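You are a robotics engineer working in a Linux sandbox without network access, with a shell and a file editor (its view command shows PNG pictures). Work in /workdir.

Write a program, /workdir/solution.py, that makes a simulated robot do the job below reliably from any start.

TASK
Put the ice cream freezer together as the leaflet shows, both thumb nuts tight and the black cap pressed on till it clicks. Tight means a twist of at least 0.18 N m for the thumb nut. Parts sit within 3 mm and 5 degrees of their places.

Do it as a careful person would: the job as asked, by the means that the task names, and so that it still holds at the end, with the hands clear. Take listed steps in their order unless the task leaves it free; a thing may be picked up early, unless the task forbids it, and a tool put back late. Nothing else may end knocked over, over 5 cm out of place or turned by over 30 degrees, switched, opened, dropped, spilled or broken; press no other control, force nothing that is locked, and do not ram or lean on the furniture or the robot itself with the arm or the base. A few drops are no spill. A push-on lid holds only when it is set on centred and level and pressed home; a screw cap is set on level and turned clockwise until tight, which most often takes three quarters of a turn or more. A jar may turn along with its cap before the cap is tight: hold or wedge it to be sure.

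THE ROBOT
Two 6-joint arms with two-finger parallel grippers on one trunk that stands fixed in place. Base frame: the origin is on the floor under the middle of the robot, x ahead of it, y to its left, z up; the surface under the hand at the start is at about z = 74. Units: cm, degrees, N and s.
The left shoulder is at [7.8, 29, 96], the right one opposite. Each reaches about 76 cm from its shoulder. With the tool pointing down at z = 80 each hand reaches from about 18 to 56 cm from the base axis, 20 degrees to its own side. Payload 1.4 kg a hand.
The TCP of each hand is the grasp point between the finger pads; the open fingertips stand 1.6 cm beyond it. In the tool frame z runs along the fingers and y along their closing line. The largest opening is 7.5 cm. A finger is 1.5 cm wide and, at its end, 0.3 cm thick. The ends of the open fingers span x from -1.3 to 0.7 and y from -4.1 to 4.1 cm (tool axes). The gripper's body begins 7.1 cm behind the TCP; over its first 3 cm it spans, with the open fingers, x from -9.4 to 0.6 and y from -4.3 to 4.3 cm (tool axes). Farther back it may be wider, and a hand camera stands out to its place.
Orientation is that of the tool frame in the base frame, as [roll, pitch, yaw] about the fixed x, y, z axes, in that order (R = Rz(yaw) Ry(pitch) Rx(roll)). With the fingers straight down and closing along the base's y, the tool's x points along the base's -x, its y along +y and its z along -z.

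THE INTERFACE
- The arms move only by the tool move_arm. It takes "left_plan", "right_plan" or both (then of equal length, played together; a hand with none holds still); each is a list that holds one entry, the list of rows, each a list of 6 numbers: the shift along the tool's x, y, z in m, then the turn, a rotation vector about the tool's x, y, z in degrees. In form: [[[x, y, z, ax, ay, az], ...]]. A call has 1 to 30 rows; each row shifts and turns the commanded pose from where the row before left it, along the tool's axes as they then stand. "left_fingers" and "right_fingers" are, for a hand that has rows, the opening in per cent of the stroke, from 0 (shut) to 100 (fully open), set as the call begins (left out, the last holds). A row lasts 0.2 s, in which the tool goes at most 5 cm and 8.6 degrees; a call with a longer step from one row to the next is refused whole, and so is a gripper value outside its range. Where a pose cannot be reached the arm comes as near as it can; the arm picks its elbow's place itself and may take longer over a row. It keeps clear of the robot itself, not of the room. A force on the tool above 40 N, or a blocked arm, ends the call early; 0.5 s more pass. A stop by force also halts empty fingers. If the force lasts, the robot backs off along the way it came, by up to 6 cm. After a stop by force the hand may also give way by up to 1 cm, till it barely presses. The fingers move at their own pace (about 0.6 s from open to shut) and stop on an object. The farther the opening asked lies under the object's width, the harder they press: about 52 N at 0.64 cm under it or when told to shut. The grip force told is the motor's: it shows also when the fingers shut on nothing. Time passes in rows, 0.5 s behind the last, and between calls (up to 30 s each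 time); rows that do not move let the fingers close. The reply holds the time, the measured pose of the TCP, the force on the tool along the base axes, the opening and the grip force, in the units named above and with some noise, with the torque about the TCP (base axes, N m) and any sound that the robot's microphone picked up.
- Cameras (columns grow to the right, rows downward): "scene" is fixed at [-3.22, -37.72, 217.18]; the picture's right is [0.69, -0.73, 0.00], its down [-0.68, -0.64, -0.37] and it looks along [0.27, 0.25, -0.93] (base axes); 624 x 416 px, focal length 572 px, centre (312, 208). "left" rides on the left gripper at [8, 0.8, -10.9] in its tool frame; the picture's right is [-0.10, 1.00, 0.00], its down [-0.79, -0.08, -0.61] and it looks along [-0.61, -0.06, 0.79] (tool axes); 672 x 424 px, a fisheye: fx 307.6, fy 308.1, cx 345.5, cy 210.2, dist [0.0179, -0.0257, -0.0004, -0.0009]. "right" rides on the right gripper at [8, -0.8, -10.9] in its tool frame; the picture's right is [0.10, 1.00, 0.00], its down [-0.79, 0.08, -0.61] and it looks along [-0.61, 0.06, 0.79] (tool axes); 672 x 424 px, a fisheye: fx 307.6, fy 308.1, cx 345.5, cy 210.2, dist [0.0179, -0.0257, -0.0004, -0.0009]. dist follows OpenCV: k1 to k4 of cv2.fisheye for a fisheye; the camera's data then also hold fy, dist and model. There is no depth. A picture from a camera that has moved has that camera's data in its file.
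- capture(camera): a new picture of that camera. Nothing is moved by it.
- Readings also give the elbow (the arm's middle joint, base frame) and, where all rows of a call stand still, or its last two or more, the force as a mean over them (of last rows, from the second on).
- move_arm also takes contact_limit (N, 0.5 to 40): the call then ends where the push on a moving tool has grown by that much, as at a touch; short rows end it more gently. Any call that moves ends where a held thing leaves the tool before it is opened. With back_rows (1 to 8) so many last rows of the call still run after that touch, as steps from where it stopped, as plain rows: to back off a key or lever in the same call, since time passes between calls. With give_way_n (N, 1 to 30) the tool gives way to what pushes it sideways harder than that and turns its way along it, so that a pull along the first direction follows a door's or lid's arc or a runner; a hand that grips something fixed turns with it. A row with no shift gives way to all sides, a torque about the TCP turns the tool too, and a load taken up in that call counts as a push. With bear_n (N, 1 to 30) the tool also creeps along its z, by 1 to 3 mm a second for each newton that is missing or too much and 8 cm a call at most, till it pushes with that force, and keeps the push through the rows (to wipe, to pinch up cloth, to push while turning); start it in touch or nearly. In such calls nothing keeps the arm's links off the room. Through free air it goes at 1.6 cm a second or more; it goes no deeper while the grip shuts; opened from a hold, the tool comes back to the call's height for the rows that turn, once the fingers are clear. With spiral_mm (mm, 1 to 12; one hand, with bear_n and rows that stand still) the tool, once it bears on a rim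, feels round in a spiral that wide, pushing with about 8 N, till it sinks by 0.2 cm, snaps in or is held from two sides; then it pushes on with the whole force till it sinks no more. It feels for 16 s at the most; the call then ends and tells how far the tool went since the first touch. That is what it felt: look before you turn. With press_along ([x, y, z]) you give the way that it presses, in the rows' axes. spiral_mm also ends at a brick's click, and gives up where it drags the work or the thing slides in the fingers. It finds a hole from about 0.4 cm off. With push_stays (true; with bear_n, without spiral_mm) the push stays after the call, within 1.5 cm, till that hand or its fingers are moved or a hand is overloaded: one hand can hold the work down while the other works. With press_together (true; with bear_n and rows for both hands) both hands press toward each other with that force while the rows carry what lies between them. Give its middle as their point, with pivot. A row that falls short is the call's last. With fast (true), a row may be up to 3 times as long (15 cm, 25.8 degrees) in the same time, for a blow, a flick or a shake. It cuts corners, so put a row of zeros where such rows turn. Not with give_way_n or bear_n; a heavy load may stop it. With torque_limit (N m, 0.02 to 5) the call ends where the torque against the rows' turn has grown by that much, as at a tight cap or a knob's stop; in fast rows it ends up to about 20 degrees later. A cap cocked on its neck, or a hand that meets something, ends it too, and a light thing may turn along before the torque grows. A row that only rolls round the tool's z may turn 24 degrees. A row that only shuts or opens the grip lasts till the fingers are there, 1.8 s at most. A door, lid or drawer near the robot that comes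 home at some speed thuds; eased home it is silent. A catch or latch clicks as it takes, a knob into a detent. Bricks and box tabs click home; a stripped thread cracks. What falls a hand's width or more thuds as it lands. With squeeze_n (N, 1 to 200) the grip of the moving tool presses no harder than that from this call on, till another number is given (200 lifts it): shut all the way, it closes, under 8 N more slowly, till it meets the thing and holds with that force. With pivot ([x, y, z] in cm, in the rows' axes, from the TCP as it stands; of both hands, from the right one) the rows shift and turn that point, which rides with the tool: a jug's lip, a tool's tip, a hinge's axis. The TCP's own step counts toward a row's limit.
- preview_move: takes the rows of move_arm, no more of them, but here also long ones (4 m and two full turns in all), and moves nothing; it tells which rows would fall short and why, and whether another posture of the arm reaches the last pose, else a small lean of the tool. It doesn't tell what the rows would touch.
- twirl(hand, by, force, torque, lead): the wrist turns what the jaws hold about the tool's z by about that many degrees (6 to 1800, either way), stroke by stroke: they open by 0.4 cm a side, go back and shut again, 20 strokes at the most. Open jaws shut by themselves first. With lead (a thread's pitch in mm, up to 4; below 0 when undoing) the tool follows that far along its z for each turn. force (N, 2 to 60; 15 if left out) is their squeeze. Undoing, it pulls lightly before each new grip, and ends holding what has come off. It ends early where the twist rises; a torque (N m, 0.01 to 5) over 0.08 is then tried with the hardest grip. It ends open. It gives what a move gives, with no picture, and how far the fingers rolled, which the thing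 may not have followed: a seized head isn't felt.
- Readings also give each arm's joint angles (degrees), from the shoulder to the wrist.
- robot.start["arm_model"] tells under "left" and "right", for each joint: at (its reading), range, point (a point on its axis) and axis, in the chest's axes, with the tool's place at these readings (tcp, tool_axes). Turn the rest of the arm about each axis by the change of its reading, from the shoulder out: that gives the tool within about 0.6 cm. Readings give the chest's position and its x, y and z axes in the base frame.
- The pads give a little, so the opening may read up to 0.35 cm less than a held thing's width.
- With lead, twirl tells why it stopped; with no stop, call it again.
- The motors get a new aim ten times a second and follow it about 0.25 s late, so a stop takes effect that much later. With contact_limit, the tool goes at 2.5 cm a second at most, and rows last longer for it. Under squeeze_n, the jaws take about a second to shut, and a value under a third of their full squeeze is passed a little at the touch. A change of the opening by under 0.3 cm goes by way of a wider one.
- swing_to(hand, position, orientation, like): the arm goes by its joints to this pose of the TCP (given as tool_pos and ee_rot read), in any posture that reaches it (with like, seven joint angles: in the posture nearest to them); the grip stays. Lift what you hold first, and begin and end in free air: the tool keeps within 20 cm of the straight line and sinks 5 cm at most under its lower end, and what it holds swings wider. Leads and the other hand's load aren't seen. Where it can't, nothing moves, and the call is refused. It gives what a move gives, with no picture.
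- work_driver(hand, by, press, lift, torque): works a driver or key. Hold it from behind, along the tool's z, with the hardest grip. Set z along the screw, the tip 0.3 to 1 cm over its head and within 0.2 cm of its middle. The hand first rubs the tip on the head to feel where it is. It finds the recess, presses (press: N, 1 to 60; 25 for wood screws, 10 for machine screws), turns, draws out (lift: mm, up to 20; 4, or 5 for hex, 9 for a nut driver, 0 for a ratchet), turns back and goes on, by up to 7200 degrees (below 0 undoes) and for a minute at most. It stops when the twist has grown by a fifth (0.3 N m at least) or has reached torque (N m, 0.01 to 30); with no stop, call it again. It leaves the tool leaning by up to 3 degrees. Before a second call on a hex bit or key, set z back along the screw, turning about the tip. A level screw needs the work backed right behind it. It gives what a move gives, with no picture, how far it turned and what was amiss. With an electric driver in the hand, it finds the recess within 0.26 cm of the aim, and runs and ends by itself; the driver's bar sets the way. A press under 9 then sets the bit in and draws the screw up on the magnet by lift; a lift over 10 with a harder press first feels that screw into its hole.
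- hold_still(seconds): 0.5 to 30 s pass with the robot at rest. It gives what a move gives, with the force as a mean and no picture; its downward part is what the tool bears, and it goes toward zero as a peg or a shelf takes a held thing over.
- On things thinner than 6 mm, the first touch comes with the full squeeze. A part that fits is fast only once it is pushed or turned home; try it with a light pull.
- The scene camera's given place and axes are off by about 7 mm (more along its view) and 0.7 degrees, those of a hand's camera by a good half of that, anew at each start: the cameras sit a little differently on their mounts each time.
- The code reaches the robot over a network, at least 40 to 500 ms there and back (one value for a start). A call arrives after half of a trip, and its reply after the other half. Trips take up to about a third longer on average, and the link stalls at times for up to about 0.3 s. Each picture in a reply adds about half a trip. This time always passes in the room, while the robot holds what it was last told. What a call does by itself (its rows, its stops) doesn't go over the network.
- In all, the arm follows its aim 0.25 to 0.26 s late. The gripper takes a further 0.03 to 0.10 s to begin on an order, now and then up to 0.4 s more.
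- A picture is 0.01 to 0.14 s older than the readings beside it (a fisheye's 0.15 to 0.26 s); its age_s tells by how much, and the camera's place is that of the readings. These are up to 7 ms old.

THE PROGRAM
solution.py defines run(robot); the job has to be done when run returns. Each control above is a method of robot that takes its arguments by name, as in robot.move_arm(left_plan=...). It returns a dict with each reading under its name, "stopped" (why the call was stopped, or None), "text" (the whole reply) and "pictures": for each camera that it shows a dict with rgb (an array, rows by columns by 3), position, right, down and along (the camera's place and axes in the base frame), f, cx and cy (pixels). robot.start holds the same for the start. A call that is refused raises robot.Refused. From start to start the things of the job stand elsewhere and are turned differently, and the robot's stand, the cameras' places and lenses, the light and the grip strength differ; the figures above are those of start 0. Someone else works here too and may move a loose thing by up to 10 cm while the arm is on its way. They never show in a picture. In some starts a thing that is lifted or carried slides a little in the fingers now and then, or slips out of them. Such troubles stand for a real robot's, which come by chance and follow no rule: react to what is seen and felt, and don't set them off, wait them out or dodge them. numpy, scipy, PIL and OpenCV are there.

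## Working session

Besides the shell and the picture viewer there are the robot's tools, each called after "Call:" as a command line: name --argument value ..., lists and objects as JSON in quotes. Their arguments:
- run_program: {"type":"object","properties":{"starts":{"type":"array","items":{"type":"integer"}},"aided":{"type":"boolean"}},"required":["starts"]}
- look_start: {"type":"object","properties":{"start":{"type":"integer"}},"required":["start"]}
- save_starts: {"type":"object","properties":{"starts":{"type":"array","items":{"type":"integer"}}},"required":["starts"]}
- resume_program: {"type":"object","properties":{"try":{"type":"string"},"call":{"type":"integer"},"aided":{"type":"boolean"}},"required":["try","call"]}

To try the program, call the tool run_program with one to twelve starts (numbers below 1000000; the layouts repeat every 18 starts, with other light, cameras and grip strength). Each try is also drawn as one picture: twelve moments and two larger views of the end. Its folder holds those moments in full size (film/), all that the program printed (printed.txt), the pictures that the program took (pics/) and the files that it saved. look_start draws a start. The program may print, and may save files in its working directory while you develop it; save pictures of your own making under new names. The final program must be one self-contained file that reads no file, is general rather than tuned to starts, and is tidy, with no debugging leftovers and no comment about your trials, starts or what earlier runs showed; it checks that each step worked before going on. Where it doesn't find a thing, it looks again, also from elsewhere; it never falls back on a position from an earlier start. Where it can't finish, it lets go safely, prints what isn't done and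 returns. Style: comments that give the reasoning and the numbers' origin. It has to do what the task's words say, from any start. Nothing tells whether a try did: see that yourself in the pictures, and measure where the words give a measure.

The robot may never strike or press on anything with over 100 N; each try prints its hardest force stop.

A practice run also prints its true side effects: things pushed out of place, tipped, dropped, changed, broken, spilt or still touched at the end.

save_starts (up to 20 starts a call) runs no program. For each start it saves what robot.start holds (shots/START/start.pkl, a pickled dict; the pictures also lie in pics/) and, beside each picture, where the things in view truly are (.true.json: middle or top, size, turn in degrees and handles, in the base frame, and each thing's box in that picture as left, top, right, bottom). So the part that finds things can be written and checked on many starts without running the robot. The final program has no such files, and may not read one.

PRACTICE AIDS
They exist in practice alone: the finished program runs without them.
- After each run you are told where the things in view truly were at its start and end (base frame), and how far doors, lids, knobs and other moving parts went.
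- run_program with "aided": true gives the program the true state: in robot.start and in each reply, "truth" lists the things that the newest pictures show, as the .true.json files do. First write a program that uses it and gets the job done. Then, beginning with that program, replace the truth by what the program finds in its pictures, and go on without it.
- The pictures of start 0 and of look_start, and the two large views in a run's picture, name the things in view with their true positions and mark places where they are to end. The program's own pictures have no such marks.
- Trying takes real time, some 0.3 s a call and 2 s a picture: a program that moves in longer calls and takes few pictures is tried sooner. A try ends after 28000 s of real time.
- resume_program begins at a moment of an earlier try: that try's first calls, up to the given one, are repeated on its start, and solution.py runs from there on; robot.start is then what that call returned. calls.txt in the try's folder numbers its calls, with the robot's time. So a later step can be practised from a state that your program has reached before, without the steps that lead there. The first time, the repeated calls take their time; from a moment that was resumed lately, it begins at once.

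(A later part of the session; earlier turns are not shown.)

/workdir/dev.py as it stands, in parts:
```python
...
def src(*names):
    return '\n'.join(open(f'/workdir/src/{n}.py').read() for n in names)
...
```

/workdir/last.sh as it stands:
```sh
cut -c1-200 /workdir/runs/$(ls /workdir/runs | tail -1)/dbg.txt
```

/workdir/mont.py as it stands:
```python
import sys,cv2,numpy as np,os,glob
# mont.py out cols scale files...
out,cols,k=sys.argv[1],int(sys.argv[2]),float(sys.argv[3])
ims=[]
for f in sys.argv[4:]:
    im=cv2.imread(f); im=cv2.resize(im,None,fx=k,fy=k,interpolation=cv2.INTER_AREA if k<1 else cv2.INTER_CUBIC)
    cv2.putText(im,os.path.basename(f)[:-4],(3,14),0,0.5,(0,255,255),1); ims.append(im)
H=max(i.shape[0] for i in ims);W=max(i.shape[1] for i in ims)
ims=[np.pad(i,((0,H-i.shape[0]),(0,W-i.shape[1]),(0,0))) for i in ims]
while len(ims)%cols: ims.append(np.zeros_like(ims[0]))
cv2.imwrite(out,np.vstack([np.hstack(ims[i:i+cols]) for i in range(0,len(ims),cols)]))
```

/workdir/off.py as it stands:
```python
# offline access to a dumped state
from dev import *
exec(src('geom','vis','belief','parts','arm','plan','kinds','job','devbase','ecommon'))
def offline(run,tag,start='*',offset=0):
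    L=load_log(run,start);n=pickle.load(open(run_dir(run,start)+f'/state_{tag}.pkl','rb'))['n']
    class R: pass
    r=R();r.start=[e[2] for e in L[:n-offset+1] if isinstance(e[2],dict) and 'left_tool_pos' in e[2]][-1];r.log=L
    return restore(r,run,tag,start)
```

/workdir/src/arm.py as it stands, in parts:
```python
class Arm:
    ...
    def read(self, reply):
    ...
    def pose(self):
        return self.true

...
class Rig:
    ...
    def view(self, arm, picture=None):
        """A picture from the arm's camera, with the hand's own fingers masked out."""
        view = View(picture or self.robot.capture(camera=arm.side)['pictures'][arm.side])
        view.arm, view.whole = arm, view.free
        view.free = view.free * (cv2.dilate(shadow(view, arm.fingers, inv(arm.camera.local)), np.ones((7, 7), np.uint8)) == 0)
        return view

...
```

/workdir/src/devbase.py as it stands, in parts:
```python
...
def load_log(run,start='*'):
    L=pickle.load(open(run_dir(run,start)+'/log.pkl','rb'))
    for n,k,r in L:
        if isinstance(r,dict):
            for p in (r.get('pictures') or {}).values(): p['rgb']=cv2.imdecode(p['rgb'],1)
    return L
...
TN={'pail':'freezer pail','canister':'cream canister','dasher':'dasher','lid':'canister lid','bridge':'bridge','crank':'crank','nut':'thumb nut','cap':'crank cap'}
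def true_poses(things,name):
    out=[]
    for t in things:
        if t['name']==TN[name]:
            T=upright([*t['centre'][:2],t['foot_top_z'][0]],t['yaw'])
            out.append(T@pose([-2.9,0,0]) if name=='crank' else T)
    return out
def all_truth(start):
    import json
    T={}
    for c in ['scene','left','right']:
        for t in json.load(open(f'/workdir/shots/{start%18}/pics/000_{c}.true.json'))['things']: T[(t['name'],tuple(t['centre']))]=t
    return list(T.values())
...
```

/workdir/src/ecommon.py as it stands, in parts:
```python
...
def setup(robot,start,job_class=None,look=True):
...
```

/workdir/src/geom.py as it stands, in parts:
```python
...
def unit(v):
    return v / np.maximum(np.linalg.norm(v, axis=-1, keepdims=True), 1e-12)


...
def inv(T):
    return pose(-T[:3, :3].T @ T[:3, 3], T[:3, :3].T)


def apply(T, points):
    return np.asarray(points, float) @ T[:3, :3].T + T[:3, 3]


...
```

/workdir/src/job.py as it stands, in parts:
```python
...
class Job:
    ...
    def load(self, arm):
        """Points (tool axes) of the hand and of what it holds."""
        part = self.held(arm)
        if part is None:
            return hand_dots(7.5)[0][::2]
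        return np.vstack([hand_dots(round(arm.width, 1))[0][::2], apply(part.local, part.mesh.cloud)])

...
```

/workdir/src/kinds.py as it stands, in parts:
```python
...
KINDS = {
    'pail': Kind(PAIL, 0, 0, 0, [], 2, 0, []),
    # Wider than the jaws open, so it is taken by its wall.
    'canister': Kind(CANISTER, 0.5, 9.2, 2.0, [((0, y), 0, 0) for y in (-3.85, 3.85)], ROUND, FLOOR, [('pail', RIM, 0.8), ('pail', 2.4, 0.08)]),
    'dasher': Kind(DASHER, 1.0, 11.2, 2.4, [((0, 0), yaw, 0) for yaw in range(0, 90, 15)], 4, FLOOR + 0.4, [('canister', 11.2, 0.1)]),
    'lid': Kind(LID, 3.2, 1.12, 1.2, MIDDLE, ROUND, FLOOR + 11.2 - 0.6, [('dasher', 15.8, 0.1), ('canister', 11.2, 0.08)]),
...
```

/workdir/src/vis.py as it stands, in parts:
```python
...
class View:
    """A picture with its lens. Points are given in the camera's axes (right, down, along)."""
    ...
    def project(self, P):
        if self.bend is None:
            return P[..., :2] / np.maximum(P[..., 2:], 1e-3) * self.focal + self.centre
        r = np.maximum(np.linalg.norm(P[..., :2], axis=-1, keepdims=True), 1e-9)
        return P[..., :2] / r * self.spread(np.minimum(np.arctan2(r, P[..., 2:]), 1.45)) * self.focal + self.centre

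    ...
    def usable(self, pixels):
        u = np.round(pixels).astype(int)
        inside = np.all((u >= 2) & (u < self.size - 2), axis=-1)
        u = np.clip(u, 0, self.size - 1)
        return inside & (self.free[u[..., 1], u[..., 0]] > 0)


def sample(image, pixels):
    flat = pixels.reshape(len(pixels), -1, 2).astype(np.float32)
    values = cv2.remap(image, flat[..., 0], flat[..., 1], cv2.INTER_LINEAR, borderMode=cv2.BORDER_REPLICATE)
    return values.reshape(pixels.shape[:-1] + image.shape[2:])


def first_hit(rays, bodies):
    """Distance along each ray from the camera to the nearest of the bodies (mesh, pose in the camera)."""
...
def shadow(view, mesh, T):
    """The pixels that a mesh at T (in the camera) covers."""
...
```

```bash
cd /workdir && ./last.sh | grep -v "30.9, -7.7"
```

```text
  see 265 right pail 363:0.86/0.9, cap 46:0.88/1.8J
press 0.6 # 265 in pail [ 0.01  0.14 16.78] tilt 1.7 yaw -103.7 F [7.1 4.2 4.6] [-0.06  0.16  0.05] w 1.73 53.3
      truth crank [47.2, 1.0, 91.6] -4.0 5 [88.7, 94.4]
      truth crank cap [44.1, 1.1, 91.5] 160.0 1 [90.6, 92.5]
  see 267 right pail 355:0.82/2.6, cap 46:0.92/1.4
press 1.0 # 267 in pail [-0.05  0.17 16.72] tilt 2.0 yaw -103.3 F [5.5 3.7 4.9] [-0.05  0.1   0.06] w 1.73 52.7
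      truth crank [47.2, 1.0, 91.6] -4.0 5 [88.8, 94.4]
      truth crank cap [44.1, 1.2, 91.5] 160.0 2 [90.6, 92.5]
   # 268 move_arm None {'heard': 'snap'}
  see 269 right pail 363:0.82/2.1, cap 37:0.95/0.4
press 1.4 # 269 in pail [-0.05  0.18 16.61] tilt 2.3 yaw -103.1 F [3.4 2.9 7.9] [-0.12  0.19  0.03] w 1.73 52.8
      truth crank [47.1, 1.0, 91.7] -4.0 2 [89.0, 94.3]
      truth crank cap [44.1, 1.2, 91.4] 160.0 2 [90.5, 92.4]
  see 271 right pail 361:0.86/2.0, cap 46:0.88/0.6
unloaded # 271 in pail [-0.01  0.16 16.66] tilt 2.3 yaw -102.9 F [-7.2 -6.7 -1.1] [ 0.   -0.01  0.04] w 1.73 52.8
      truth crank [47.1, 1.0, 91.7] -4.0 2 [89.0, 94.3]
      truth crank cap [44.1, 1.1, 91.4] 160.0 2 [90.5, 92.4]
  see 274 right pail 321:0.92/1.6, cap 59:0.96/1.1
   released cap [  -0.01    0.18   16.67    0.97    1.22 -102.79]
      truth dasher [44.1, 1.2, 83.5] -94.0 0 [75.6, 91.4]
      truth crank [47.1, 1.0, 91.6] -4.0 3 [89.0, 94.3]
      truth crank cap [44.1, 1.2, 91.4] 160.0 0 [90.5, 92.3]
=== state done at call 274
  see 277 left pail 570:0.84/1.0, bridge!! 255:0.36/1.6, crank 77:0.88/3.4, lid 132:0.60/2.3, canister 35:0.58/0.8, nut 14:0.73/0.9, nut 40:0.96/2.9, cap 28:0.95/2.4
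  see 279 left pail 413:0.82/4.3, lid 77:0.84/2.3, nut 25:0.95/1.7
table -0.8 left # 280 true [40.03 21.97 76.49] err [-0.07 -0.01  0.89] [0.08 0.08 0.05] F [-0.4 -0.7  1.4] [-0.01  0.07  0.06] w 0.0 40.7
      dq [-0.32  1.23 -0.23 -0.3   0.04  0.07] tau [ 0.21 -0.34 -0.03  0.22 -0.16  0.09]
table -0.4 left # 281 true [40.02 21.97 76.08] err [-0.07 -0.    0.48] [0.1  0.19 0.05] F [-1.8 -0.4  1.8] [0.01 0.03 0.03] w 0.0 40.7
      dq [-0.34  1.06 -0.16 -0.39 -0.19  0.07] tau [ 0.24 -0.22  0.43  0.55 -0.13  0.06]
table 0 left # 282 true [40.08 22.   75.78] err [-0.01  0.02  0.18] [-0.01  0.21  0.15] F [-1.3 -0.7  1.2] [0.03 0.02 0.07] w 0.0 41.2
      dq [-0.23  1.09  0.06 -0.64 -0.09  0.07] tau [ 0.26 -0.14  0.3   0.37 -0.14  0.11]
table 0.4 left # 283 true [40.09 21.99 75.53] err [-0.01  0.01 -0.07] [-0.01  0.21  0.15] F [-0.4 -0.1  3.5] [ 0.03 -0.11 -0.01] w 0.0 41.0
      dq [-0.1   1.28  0.11 -0.89 -0.07  0.06] tau [ 0.07 -1.17 -0.43  0.22  0.01  0.  ]
table 0.8 left # 284 true [40.09 21.99 75.52] err [-0.01  0.01 -0.08] [-0.01  0.21  0.15] F [-0.7 -0.7  5.1] [ 0.06 -0.11 -0.03] w 0.0 41.1
      dq [ 0.02  1.79  0.21 -1.51  0.14  0.06] tau [ 0.32 -1.65 -0.58  0.37 -0.08  0.02]
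table 1.2 left # 285 true [40.07 21.99 75.52] err [-0.02  0.01 -0.08] [0.07 0.2  0.02] F [-0.6 -0.6  8. ] [-0.03 -0.19  0.01] w 0.0 40.7
      dq [-0.    2.35  0.28 -2.13  0.24  0.13] tau [ 0.24 -2.71 -1.1   0.45 -0.15  0.04]
table 1.8 left # 286 true [40.06 21.96 75.52] err [-0.03 -0.01 -0.08] [0.07 0.2  0.02] F [-0.4 -0.1  9.8] [-0.02 -0.2   0.02] w 0.0 40.6
      dq [ 0.02  3.18  0.37 -3.05  0.16  0.09] tau [ 0.04 -3.33 -1.39  0.54 -0.05  0.03]
table 2.4 left # 287 true [40.07 21.99 75.51] err [-0.02  0.01 -0.09] [0.07 0.2  0.02] F [-4.5  0.8 13. ] [ 0.   -0.36  0.02] w 0.0 40.9
      dq [-0.05  3.99  0.47 -3.96  0.06  0.12] tau [ 0.05 -3.67 -0.36  1.59 -0.01  0.03]
table 3 left # 288 true [40.06 21.97 75.5 ] err [-0.03 -0.01 -0.1 ] [0.11 0.4  0.02] F [-5.7  1.4 17.2] [-0.02 -0.44 -0.02] w 0.0 41.1
      dq [-0.1   4.66  0.8  -5.17 -0.04  0.09] tau [-0.02 -4.86 -0.5   2.1   0.03 -0.02]
  see 291 left pail 302:0.85/2.1, bridge 13:0.73/3.8, crank 17:0.94/1.0
  see 293 left pail 171:0.90/2.3
table -0.8 left # 294 true [54.13 21.99 76.49] err [-0.19 -0.12  0.77] [-0.16 -0.01 -0.12] F [-2.9  0.9  1.1] [0.   0.02 0.03] w 0.0 41.1
      dq [ 0.12  1.02  0.17 -0.36  0.03 -0.3 ] tau [-0.24  0.12  0.86  0.66  0.07  0.01]
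table -0.4 left # 295 true [54.24 22.05 76.2 ] err [-0.09 -0.06  0.48] [-0.07 -0.12 -0.14] F [-2.9  1.2  2.1] [0.   0.03 0.08] w 0.0 40.6
      dq [ 0.1   1.11 -0.33 -0.56  0.33 -0.17] tau [-0.44 -0.32  0.62  0.62  0.14  0.04]
table 0 left # 296 true [54.47 22.11 75.98] err [ 0.14 -0.    0.27] [-0.06 -0.72  0.01] F [-0.9 -0.4  1.6] [-0.05  0.07  0.07] w 0.0 40.7
      dq [-0.02  1.28 -0.38 -0.07  0.42 -0.05] tau [ 0.19 -0.52 -0.05  0.15 -0.12  0.12]
table 0.4 left # 297 true [54.32 22.13 75.6 ] err [ 0.    0.02 -0.11] [-0.01 -0.33  0.  ] F [-1.3  0.5  3.5] [ 0.02 -0.01 -0.03] w 0.0 40.9
      dq [-0.03  1.36 -0.32 -0.18  0.36  0.01] tau [-0.11 -1.36 -0.42  0.09  0.04 -0.05]
table 0.8 left # 298 true [54.33 22.09 75.59] err [ 0.01 -0.02 -0.12] [-0.01 -0.33  0.  ] F [-6.1  0.9  4.3] [ 0.03 -0.14  0.01] w 0.0 40.8
      dq [-0.07  1.85 -0.19 -1.22  0.21  0.03] tau [ 0.02 -0.84  1.08  1.05  0.02 -0.01]
table 1.2 left # 299 true [54.32 22.06 75.61] err [ 0.   -0.05 -0.1 ] [-0.   -0.33 -0.1 ] F [-7.   1.4  6.4] [-0.02 -0.14 -0.05] w 0.0 40.5
      dq [-0.19  2.42 -0.14 -1.84  0.04  0.05] tau [-0.09 -1.62  0.88  1.13 -0.01 -0.06]
table 1.8 left # 300 true [54.35 22.09 75.58] err [ 0.03 -0.02 -0.13] [-0.07 -0.22 -0.04] F [-9.   0.4  8.5] [ 0.1  -0.18  0.05] w 0.0 41.0
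      dq [-0.09  3.11  0.15 -2.92  0.03  0.14] tau [ 0.43 -2.24  1.    1.42 -0.08  0.04]
table 2.4 left # 301 true [54.34 22.14 75.56] err [ 0.02  0.03 -0.15] [-0.07 -0.22  0.06] F [-7.7  0.4 13.9] [ 0.1  -0.05  0.04] w 0.0 40.9
      dq [-0.14  3.94  0.33 -3.71  0.15  0.12] tau [ 0.34 -4.91 -0.8   0.9  -0.09  0.04]
table 3 left # 302 true [54.33 22.09 75.55] err [ 0.01 -0.02 -0.16] [-0.07 -0.22 -0.04] F [-10.8   1.4  16.7] [ 0.04 -0.13  0.  ] w 0.0 41.1
      dq [-0.12  4.78  0.37 -4.54  0.25  0.05] tau [ 0.13 -5.62 -0.4   1.39 -0.09  0.  ]
```

```bash
cd /workdir && cat > t22.py <<'E'
from off import *
D=pickle.load(open('v/cams.pkl','rb'))[::2]
for s in range(18):
    if s==15: continue
    st=pickle.load(open(f'shots/{s}/start.pkl','rb'))
    class R: start=st;n=0
    note=lambda *a:None
    job,rig,P=setup(R,s)
    for A in rig.arms:
        v=rig.view(A,st['pictures'][A.side]);D.append(dict(start=s,view=v,C=A.camera.pose()))
S={};rng=np.random.default_rng(0)
for d in D:
    v=d.get('view')
    if v is None: v=View(dict(d['pic'],rgb=cv2.imdecode(d['pic']['rgb'],1)));v.free=np.unpackbits(d['free'])[:v.free.size].reshape(v.free.shape)
    th=all_truth(d['start']);C=d['C'];B=[(n,KINDS[n].mesh,inv(C)@T) for n in TN for T in true_poses(th,n)]
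    L=np.log(cv2.GaussianBlur(v.tone,(0,0),.8)+6);f=np.dstack([L[...,0]-L[...,1],L[...,2]-L[...,1],L.mean(2)])
    g=np.c_[rng.uniform(25,62,1500),rng.uniform(-40,50,1500),np.full(1500,74)];Q=apply(inv(C),g);u=v.project(Q);ok=v.usable(u)&(Q[:,2]>0)&np.isinf(first_hit(unit(Q),[b[1:] for b in B]))
    if ok.sum()<50: continue
    t=sample(f,u[ok]);t0=np.median(t,0);S.setdefault('table',[]).append(t-t0);S.setdefault('t0',[]).append(t0[None])
    for n,m,T in B:
        if apply(T,m.middle)[2]<5: continue
        a,b,c=m.points[m.faces].transpose(1,0,2);ar=np.linalg.norm(np.cross(b-a,c-a),axis=1);k=rng.choice(len(ar),250,p=ar/ar.sum());w=rng.dirichlet([1,1,1],250)
        Q=apply(T,a[k]*w[:,:1]+b[k]*w[:,1:2]+c[k]*w[:,2:]);u=v.project(Q)
        core=cv2.erode(shadow(v,m,T),np.ones((5,5),np.uint8))
        ok=v.usable(u)&(first_hit(unit(Q),[x[1:] for x in B])>np.linalg.norm(Q,axis=1)-.05)&(sample(core,u)>0)
        for p in set(m.paints[k[ok]]): S.setdefault(n+' '+p,[]).append(sample(f,u[ok&(m.paints[k]==p)])-t0)
for k,x in sorted(S.items()):
    x=np.vstack(x);print(f'{k:16s}',len(x),*[np.percentile(x[:,i],[2,15,50,85,98]) for i in range(3)])
E
python3 t22.py
```

```text
  see 0 left pail 636:0.93/1.9, bridge 242:0.99/0.7, crank 81:0.97/0.8, lid 73:0.79/1.1, canister 198:0.87/0.7, dasher 349:0.89/1.2, nut 30:0.95/0.2, cap 24:0.97/0.8
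  see 0 right pail 326:0.95/1.2, bridge 112:0.84/1.3, crank 87:0.91/1.5, canister 10:0.70/2.7, dasher 69:0.89/0.8, nut 30:0.95/0.5, cap 19:0.94/0.5
  see 0 left pail 593:0.91/1.2, bridge 232:0.84/0.9, crank 86:0.97/0.3, lid 146:0.78/1.1, canister 147:0.81/1.2, dasher 350:0.88/0.3, nut 33:0.94/0.6, cap 20:0.99/0.4
  see 0 right pail 169:0.83/0.9, bridge 199:0.80/2.1, crank 87:0.88/0.7, lid 97:0.79/2.5, canister 122:0.89/2.1, dasher 152:0.93/1.5, nut 13:0.89/1.2, nut 39:0.94/0.7, cap 26:0.95/0.3
  see 0 left pail 666:0.90/2.3, bridge 212:0.97/1.0, lid 100:0.72/1.6, canister 106:0.89/0.9, dasher 413:0.80/0.5, nut 29:0.99/0.7, nut 35:0.93/0.5, cap 18:0.97/0.2
  see 0 right pail 375:0.90/1.6, bridge 259:0.98/1.3, crank 81:0.89/0.7, lid 67:0.82/1.6, canister 85:0.95/0.8, dasher 301:0.89/0.6, nut 37:0.94/1.2, nut 38:0.96/0.9, cap 19:0.98/1.0
  see 0 left pail 440:0.93/2.7, bridge 74:0.70/1.2, crank 30:0.86/0.8, lid 144:0.90/1.4, canister 83:0.82/1.1, dasher 414:0.84/0.6, nut 24:0.76/0.5
  see 0 right pail 412:0.88/1.2, bridge 448:0.69/0.8, crank 94:0.89/1.1, lid 78:0.84/1.4, canister 85:0.96/1.3, dasher 390:0.79/1.2, nut 30:0.93/0.5, nut 39:0.94/0.9, cap 33:1.00/0.8
  see 0 left pail 619:0.94/1.2, bridge 169:0.97/0.9, lid 80:0.81/0.5, canister 135:0.88/0.9, dasher 418:0.85/0.7, nut 40:0.95/0.4
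  see 0 right pail 400:0.89/0.5, bridge 151:0.86/0.4, crank 82:0.97/0.7, lid 83:0.85/0.3, dasher 287:0.87/0.2, nut 25:0.99/0.7, nut 39:0.99/1.3, cap 21:0.97/0.5
  see 0 left pail 737:0.88/1.4, bridge 144:0.63/0.9, crank 78:0.90/0.3, canister 188:0.70/1.3, dasher 183:0.92/0.3, nut 32:0.97/0.5, nut 34:0.94/0.3
  see 0 right pail 566:0.89/1.0, bridge 275:0.98/0.9, crank 112:0.87/0.7, lid 54:0.79/0.6, canister 113:0.90/1.3, nut 40:0.96/0.2, nut 38:0.93/0.5, cap 10:1.00/0.6
  see 0 left pail 826:0.85/1.4, bridge 199:0.78/0.9, crank 106:0.94/0.4, lid 145:0.84/0.9, canister 110:0.83/1.1, dasher 188:0.80/0.3, nut 30:0.97/0.5, nut 21:0.64/1.0, cap 28:0.99/0.4
  see 0 right pail 403:0.89/0.9, bridge 191:0.81/1.2, crank 112:0.92/1.6, lid 90:0.86/1.0, canister 87:0.98/1.2, nut 39:0.94/1.2, nut 41:0.98/1.1, cap 24:0.94/0.9
  see 0 left pail 552:0.93/1.1, bridge 95:0.81/1.0, crank 79:0.95/0.6, lid 108:0.81/0.9, canister 55:0.92/0.7, dasher 83:0.82/0.6, nut 23:0.87/0.9, cap 18:0.98/0.3
  see 0 right pail 403:0.91/1.8, bridge 217:0.84/1.4, crank 107:0.90/0.2, lid 76:0.91/0.4, dasher 286:0.90/0.6, nut 30:0.94/0.5, nut 26:1.00/0.8, cap 20:0.98/0.6
  see 0 left pail 391:0.91/0.6, bridge 191:0.86/0.7, crank 112:0.97/1.1, lid 123:0.81/1.2, canister 126:0.92/0.8, dasher 407:0.86/0.6, nut 33:0.93/0.6, nut 30:0.98/0.6, cap 21:0.97/0.3
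  see 0 right pail 315:0.97/2.8, bridge 25:0.98/2.1, crank 65:0.88/2.4, canister 44:0.93/2.6, dasher 85:0.86/0.7, nut 25:0.80/1.1, nut 24:0.85/0.9, cap 18:0.96/0.9
  see 0 left pail 724:0.93/2.5, bridge 246:0.87/0.6, crank 94:0.93/0.7, lid 86:0.69/0.4, canister 71:0.89/1.3, dasher 423:0.93/0.5, nut 37:0.97/0.3, nut 33:0.96/0.6
  see 0 right pail 69:0.96/1.0, bridge 255:0.86/1.9, crank 137:0.98/1.1, canister 121:0.95/1.0, nut 33:0.96/1.1, nut 36:0.97/0.8, cap 21:0.98/0.7
  see 0 left pail 381:0.91/1.1, bridge 93:0.96/1.0, lid 146:0.72/0.8, canister 36:0.76/0.8, dasher 289:0.93/0.3, nut 20:0.91/0.8, nut 18:0.70/0.5, cap 16:0.98/0.2
  see 0 right pail 312:0.89/2.2, bridge 229:0.99/1.9, crank 58:0.86/0.5, lid 90:0.89/2.4, canister 91:0.95/2.0, dasher 273:0.91/1.0, nut 33:0.99/1.5, nut 37:0.93/1.2, cap 25:0.97/1.1
  see 0 left pail 664:0.95/0.9, bridge 190:0.97/0.7, crank 88:0.93/0.5, lid 24:0.74/0.6, canister 30:0.75/0.4, dasher 409:0.82/0.4, nut 27:0.97/0.4, nut 25:0.89/0.7, cap 19:0.96/0.2
  see 0 right pail 263:0.94/1.5, bridge 193:0.94/1.2, crank 75:0.96/0.7, canister 82:0.94/1.1, nut 31:0.93/1.1, nut 20:0.89/1.1, cap 17:0.98/0.3
  see 0 left pail 391:0.95/0.7, bridge 105:1.00/0.9, crank 65:0.90/0.8, lid 137:0.91/1.0, canister 107:0.83/0.9, dasher 436:0.89/0.8, nut 23:0.68/1.0, cap 12:0.94/0.6
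  see 0 right pail 333:0.90/1.4, bridge 350:0.65/0.5, crank 104:0.94/1.2, lid 40:0.68/0.7, canister 115:0.91/0.7, dasher 382:0.79/0.3, nut 41:0.95/0.8, nut 29:0.97/0.9, cap 26:0.97/0.6
  see 0 left pail 349:0.93/3.0, bridge 96:0.82/0.7, crank 59:0.92/1.4, lid 13:0.86/1.9, canister 183:0.74/2.0, dasher 359:0.82/1.3, nut 27:0.97/0.9, nut 24:0.84/0.3, cap 13:0.99/0.5
  see 0 right pail 334:0.94/1.1, bridge 24:0.87/0.5, crank 71:0.98/0.5, lid 45:0.67/1.7, dasher 207:0.87/1.6, nut 24:0.69/0.2, nut 23:0.79/0.9, cap 18:0.98/0.9
  see 0 left pail 536:0.91/1.4, bridge 253:0.85/1.1, crank 17:0.73/0.7, lid 83:0.77/0.5, canister 102:0.89/1.4, dasher 383:0.84/1.1, nut 39:0.93/0.5, nut 28:0.93/0.1, cap 17:0.96/0.1
  see 0 right pail 294:0.92/0.9, bridge 54:0.70/1.9, canister 54:0.89/1.8, dasher 321:0.87/1.4, nut 20:0.58/1.5, nut 32:0.99/1.8, cap 20:0.96/3.1
  see 0 left pail 792:0.89/0.4, bridge 288:0.96/0.7, crank 45:0.88/0.3, lid 102:0.81/1.4, canister 21:0.96/0.4, dasher 424:0.86/1.0, nut 40:0.98/1.0, cap 18:1.00/0.2
  see 0 right pail 479:0.89/2.0, bridge 296:0.85/1.1, crank 89:0.88/1.4, lid 71:0.75/0.7, canister 67:0.95/1.4, dasher 348:0.79/1.1, nut 41:0.91/1.1, cap 25:0.98/0.4
  see 0 left pail 464:0.92/2.4, bridge 138:0.98/1.6, crank 73:0.92/0.6, lid 110:0.82/0.6, canister 63:0.87/0.5, dasher 413:0.85/1.0, nut 42:0.96/1.0, nut 38:0.92/0.9, cap 19:1.00/0.3
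  see 0 right pail 508:0.94/1.5, bridge 208:0.99/1.2, crank 98:0.94/1.5, lid 77:0.96/0.3, canister 125:0.95/1.2, dasher 327:0.91/0.7, nut 36:0.96/1.1, nut 39:0.97/0.7, cap 26:0.98/0.4
bridge hole      214 [0.5  0.91 1.08 1.22 1.33] [-0.2  -0.13 -0.06 -0.    0.06] [-2.13 -1.61 -1.24 -0.95 -0.53]
bridge red       7320 [0.52 0.8  0.96 1.08 1.17] [-0.13 -0.07 -0.03  0.    0.07] [-1.3  -1.01 -0.86 -0.74 -0.47]
canister tin     3581 [-0.07 -0.05 -0.01  0.    0.03] [-0.02 -0.01  0.02  0.14  0.17] [-1.62 -1.11 -0.41 -0.2  -0.05]
cap black        3696 [-0.04 -0.02  0.01  0.03  0.06] [-0.09 -0.05  0.02  0.1   0.14] [-1.82 -1.6  -1.32 -0.96 -0.56]
crank hole       155 [0.62 0.86 1.16 1.33 1.49] [-0.16 -0.1  -0.05  0.01  0.08] [-2.14 -1.74 -1.33 -1.05 -0.8 ]
crank red        2503 [0.42 0.64 0.88 1.04 1.24] [-0.17 -0.09 -0.04  0.01  0.07] [-1.67 -1.25 -0.99 -0.78 -0.57]
crank wood       1787 [0.16 0.2  0.24 0.33 0.57] [-0.43 -0.38 -0.33 -0.24 -0.13] [-1.21 -0.91 -0.67 -0.36 -0.22]
dasher iron      1480 [-0.05 -0.03 -0.01  0.06  0.13] [-0.16 -0.05  0.02  0.06  0.1 ] [-1.24 -1.02 -0.84 -0.63 -0.44]
dasher wood      1272 [0.06 0.12 0.18 0.22 0.26] [-0.43 -0.34 -0.25 -0.16 -0.06] [-1.18 -0.92 -0.67 -0.46 -0.3 ]
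lid hole         113 [-0.05 -0.01  0.04  0.08  0.11] [-0.05 -0.    0.05  0.09  0.15] [-1.52 -1.16 -0.84 -0.43 -0.11]
lid tin          5121 [-0.07 -0.04  0.    0.05  0.08] [0.01 0.05 0.09 0.13 0.16] [-0.83 -0.62 -0.41 -0.15  0.36]
nut brass        9142 [0.11 0.19 0.23 0.27 0.33] [-0.99 -0.87 -0.74 -0.55 -0.26] [-1.35 -1.06 -0.84 -0.66 -0.15]
nut hole         543 [0.09 0.2  0.26 0.35 0.45] [-1.17 -1.02 -0.87 -0.6  -0.22] [-1.96 -1.57 -1.26 -0.87 -0.43]
pail green       4828 [-0.6  -0.56 -0.45 -0.3  -0.11] [-0.45 -0.28 -0.2  -0.15 -0.06] [-2.23 -1.66 -1.17 -0.87 -0.6 ]
pail hoop        353 [-0.16 -0.11 -0.05 -0.01  0.01] [-0.09 -0.05 -0.02  0.01  0.04] [-1.   -0.76 -0.55 -0.38 -0.27]
pail iron        451 [-0.31 -0.1  -0.04  0.03  0.18] [-0.27 -0.1   0.02  0.1   0.14] [-1.62 -1.31 -0.94 -0.67 -0.42]
pail tin         15 [-0.14 -0.06 -0.03 -0.01  0.03] [0.02 0.09 0.12 0.16 0.17] [-0.86 -0.67 -0.38  0.13  0.27]
pail wood        205 [-0.21  0.07  0.18  0.21  0.23] [-0.38 -0.31 -0.25 -0.15  0.01] [-2.   -1.43 -0.98 -0.68 -0.43]
t0               136 [0.04 0.05 0.07 0.1  0.12] [-0.28 -0.22 -0.19 -0.17 -0.15] [4.84 4.94 5.12 5.22 5.33]
table            86226 [-0.03 -0.01  0.    0.01  0.15] [-0.06 -0.02  0.    0.01  0.03] [-0.75 -0.17  0.    0.1   0.22]
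```

```bash
cd /workdir && python3 mont.py v/m.png 4 0.72 shots/{0,1,5,6,9,11,14,17}/pics/000_{left,right}.png; python3 - <<'E'
import pickle,glob,cv2
exec(open('dev.py').read());exec(src('geom','devbase'))
for run,st in [(13,3),(13,0),(14,4),(14,7),(8,2),(8,5),(9,2)]:
    for n,k,r in load_log(run,st):
        t=(r.get('truth') or []) if isinstance(r,dict) else [];t=t['things'] if isinstance(t,dict) else t
        l=[x for x in t if x['name']=='leaflet']
        if l: print(st,l[0]);break
E
```

```text
3 {'name': 'leaflet', 'centre': [73.1, -11.4, 87.3], 'size': [42.0, 19.3, 26.5], 'yaw': -88.0, 'tilt': 0, 'foot_top_z': [74.0, 100.5]}
0 {'name': 'leaflet', 'centre': [72.6, 1.1, 87.3], 'size': [42.0, 19.3, 26.5], 'yaw': -89.0, 'tilt': 0, 'foot_top_z': [74.0, 100.5]}
4 {'name': 'leaflet', 'centre': [82.8, 16.7, 87.3], 'size': [42.0, 19.3, 26.5], 'yaw': -96.0, 'tilt': 0, 'foot_top_z': [74.0, 100.5]}
7 {'name': 'leaflet', 'centre': [85.7, -3.5, 87.3], 'size': [42.0, 19.3, 26.5], 'yaw': -103.0, 'tilt': 0, 'foot_top_z': [74.0, 100.5]}
2 {'name': 'leaflet', 'centre': [76.4, 24.7, 87.3], 'size': [42.0, 19.3, 26.5], 'yaw': -86.0, 'tilt': 0, 'foot_top_z': [74.0, 100.5]}
5 {'name': 'leaflet', 'centre': [77.0, 20.3, 87.3], 'size': [42.0, 19.3, 26.5], 'yaw': -95.0, 'tilt': 0, 'foot_top_z': [74.0, 100.5]}
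2 {'name': 'leaflet', 'centre': [76.4, 24.7, 87.3], 'size': [42.0, 19.3, 26.5], 'yaw': -86.0, 'tilt': 0, 'foot_top_z': [74.0, 100.5]}
```

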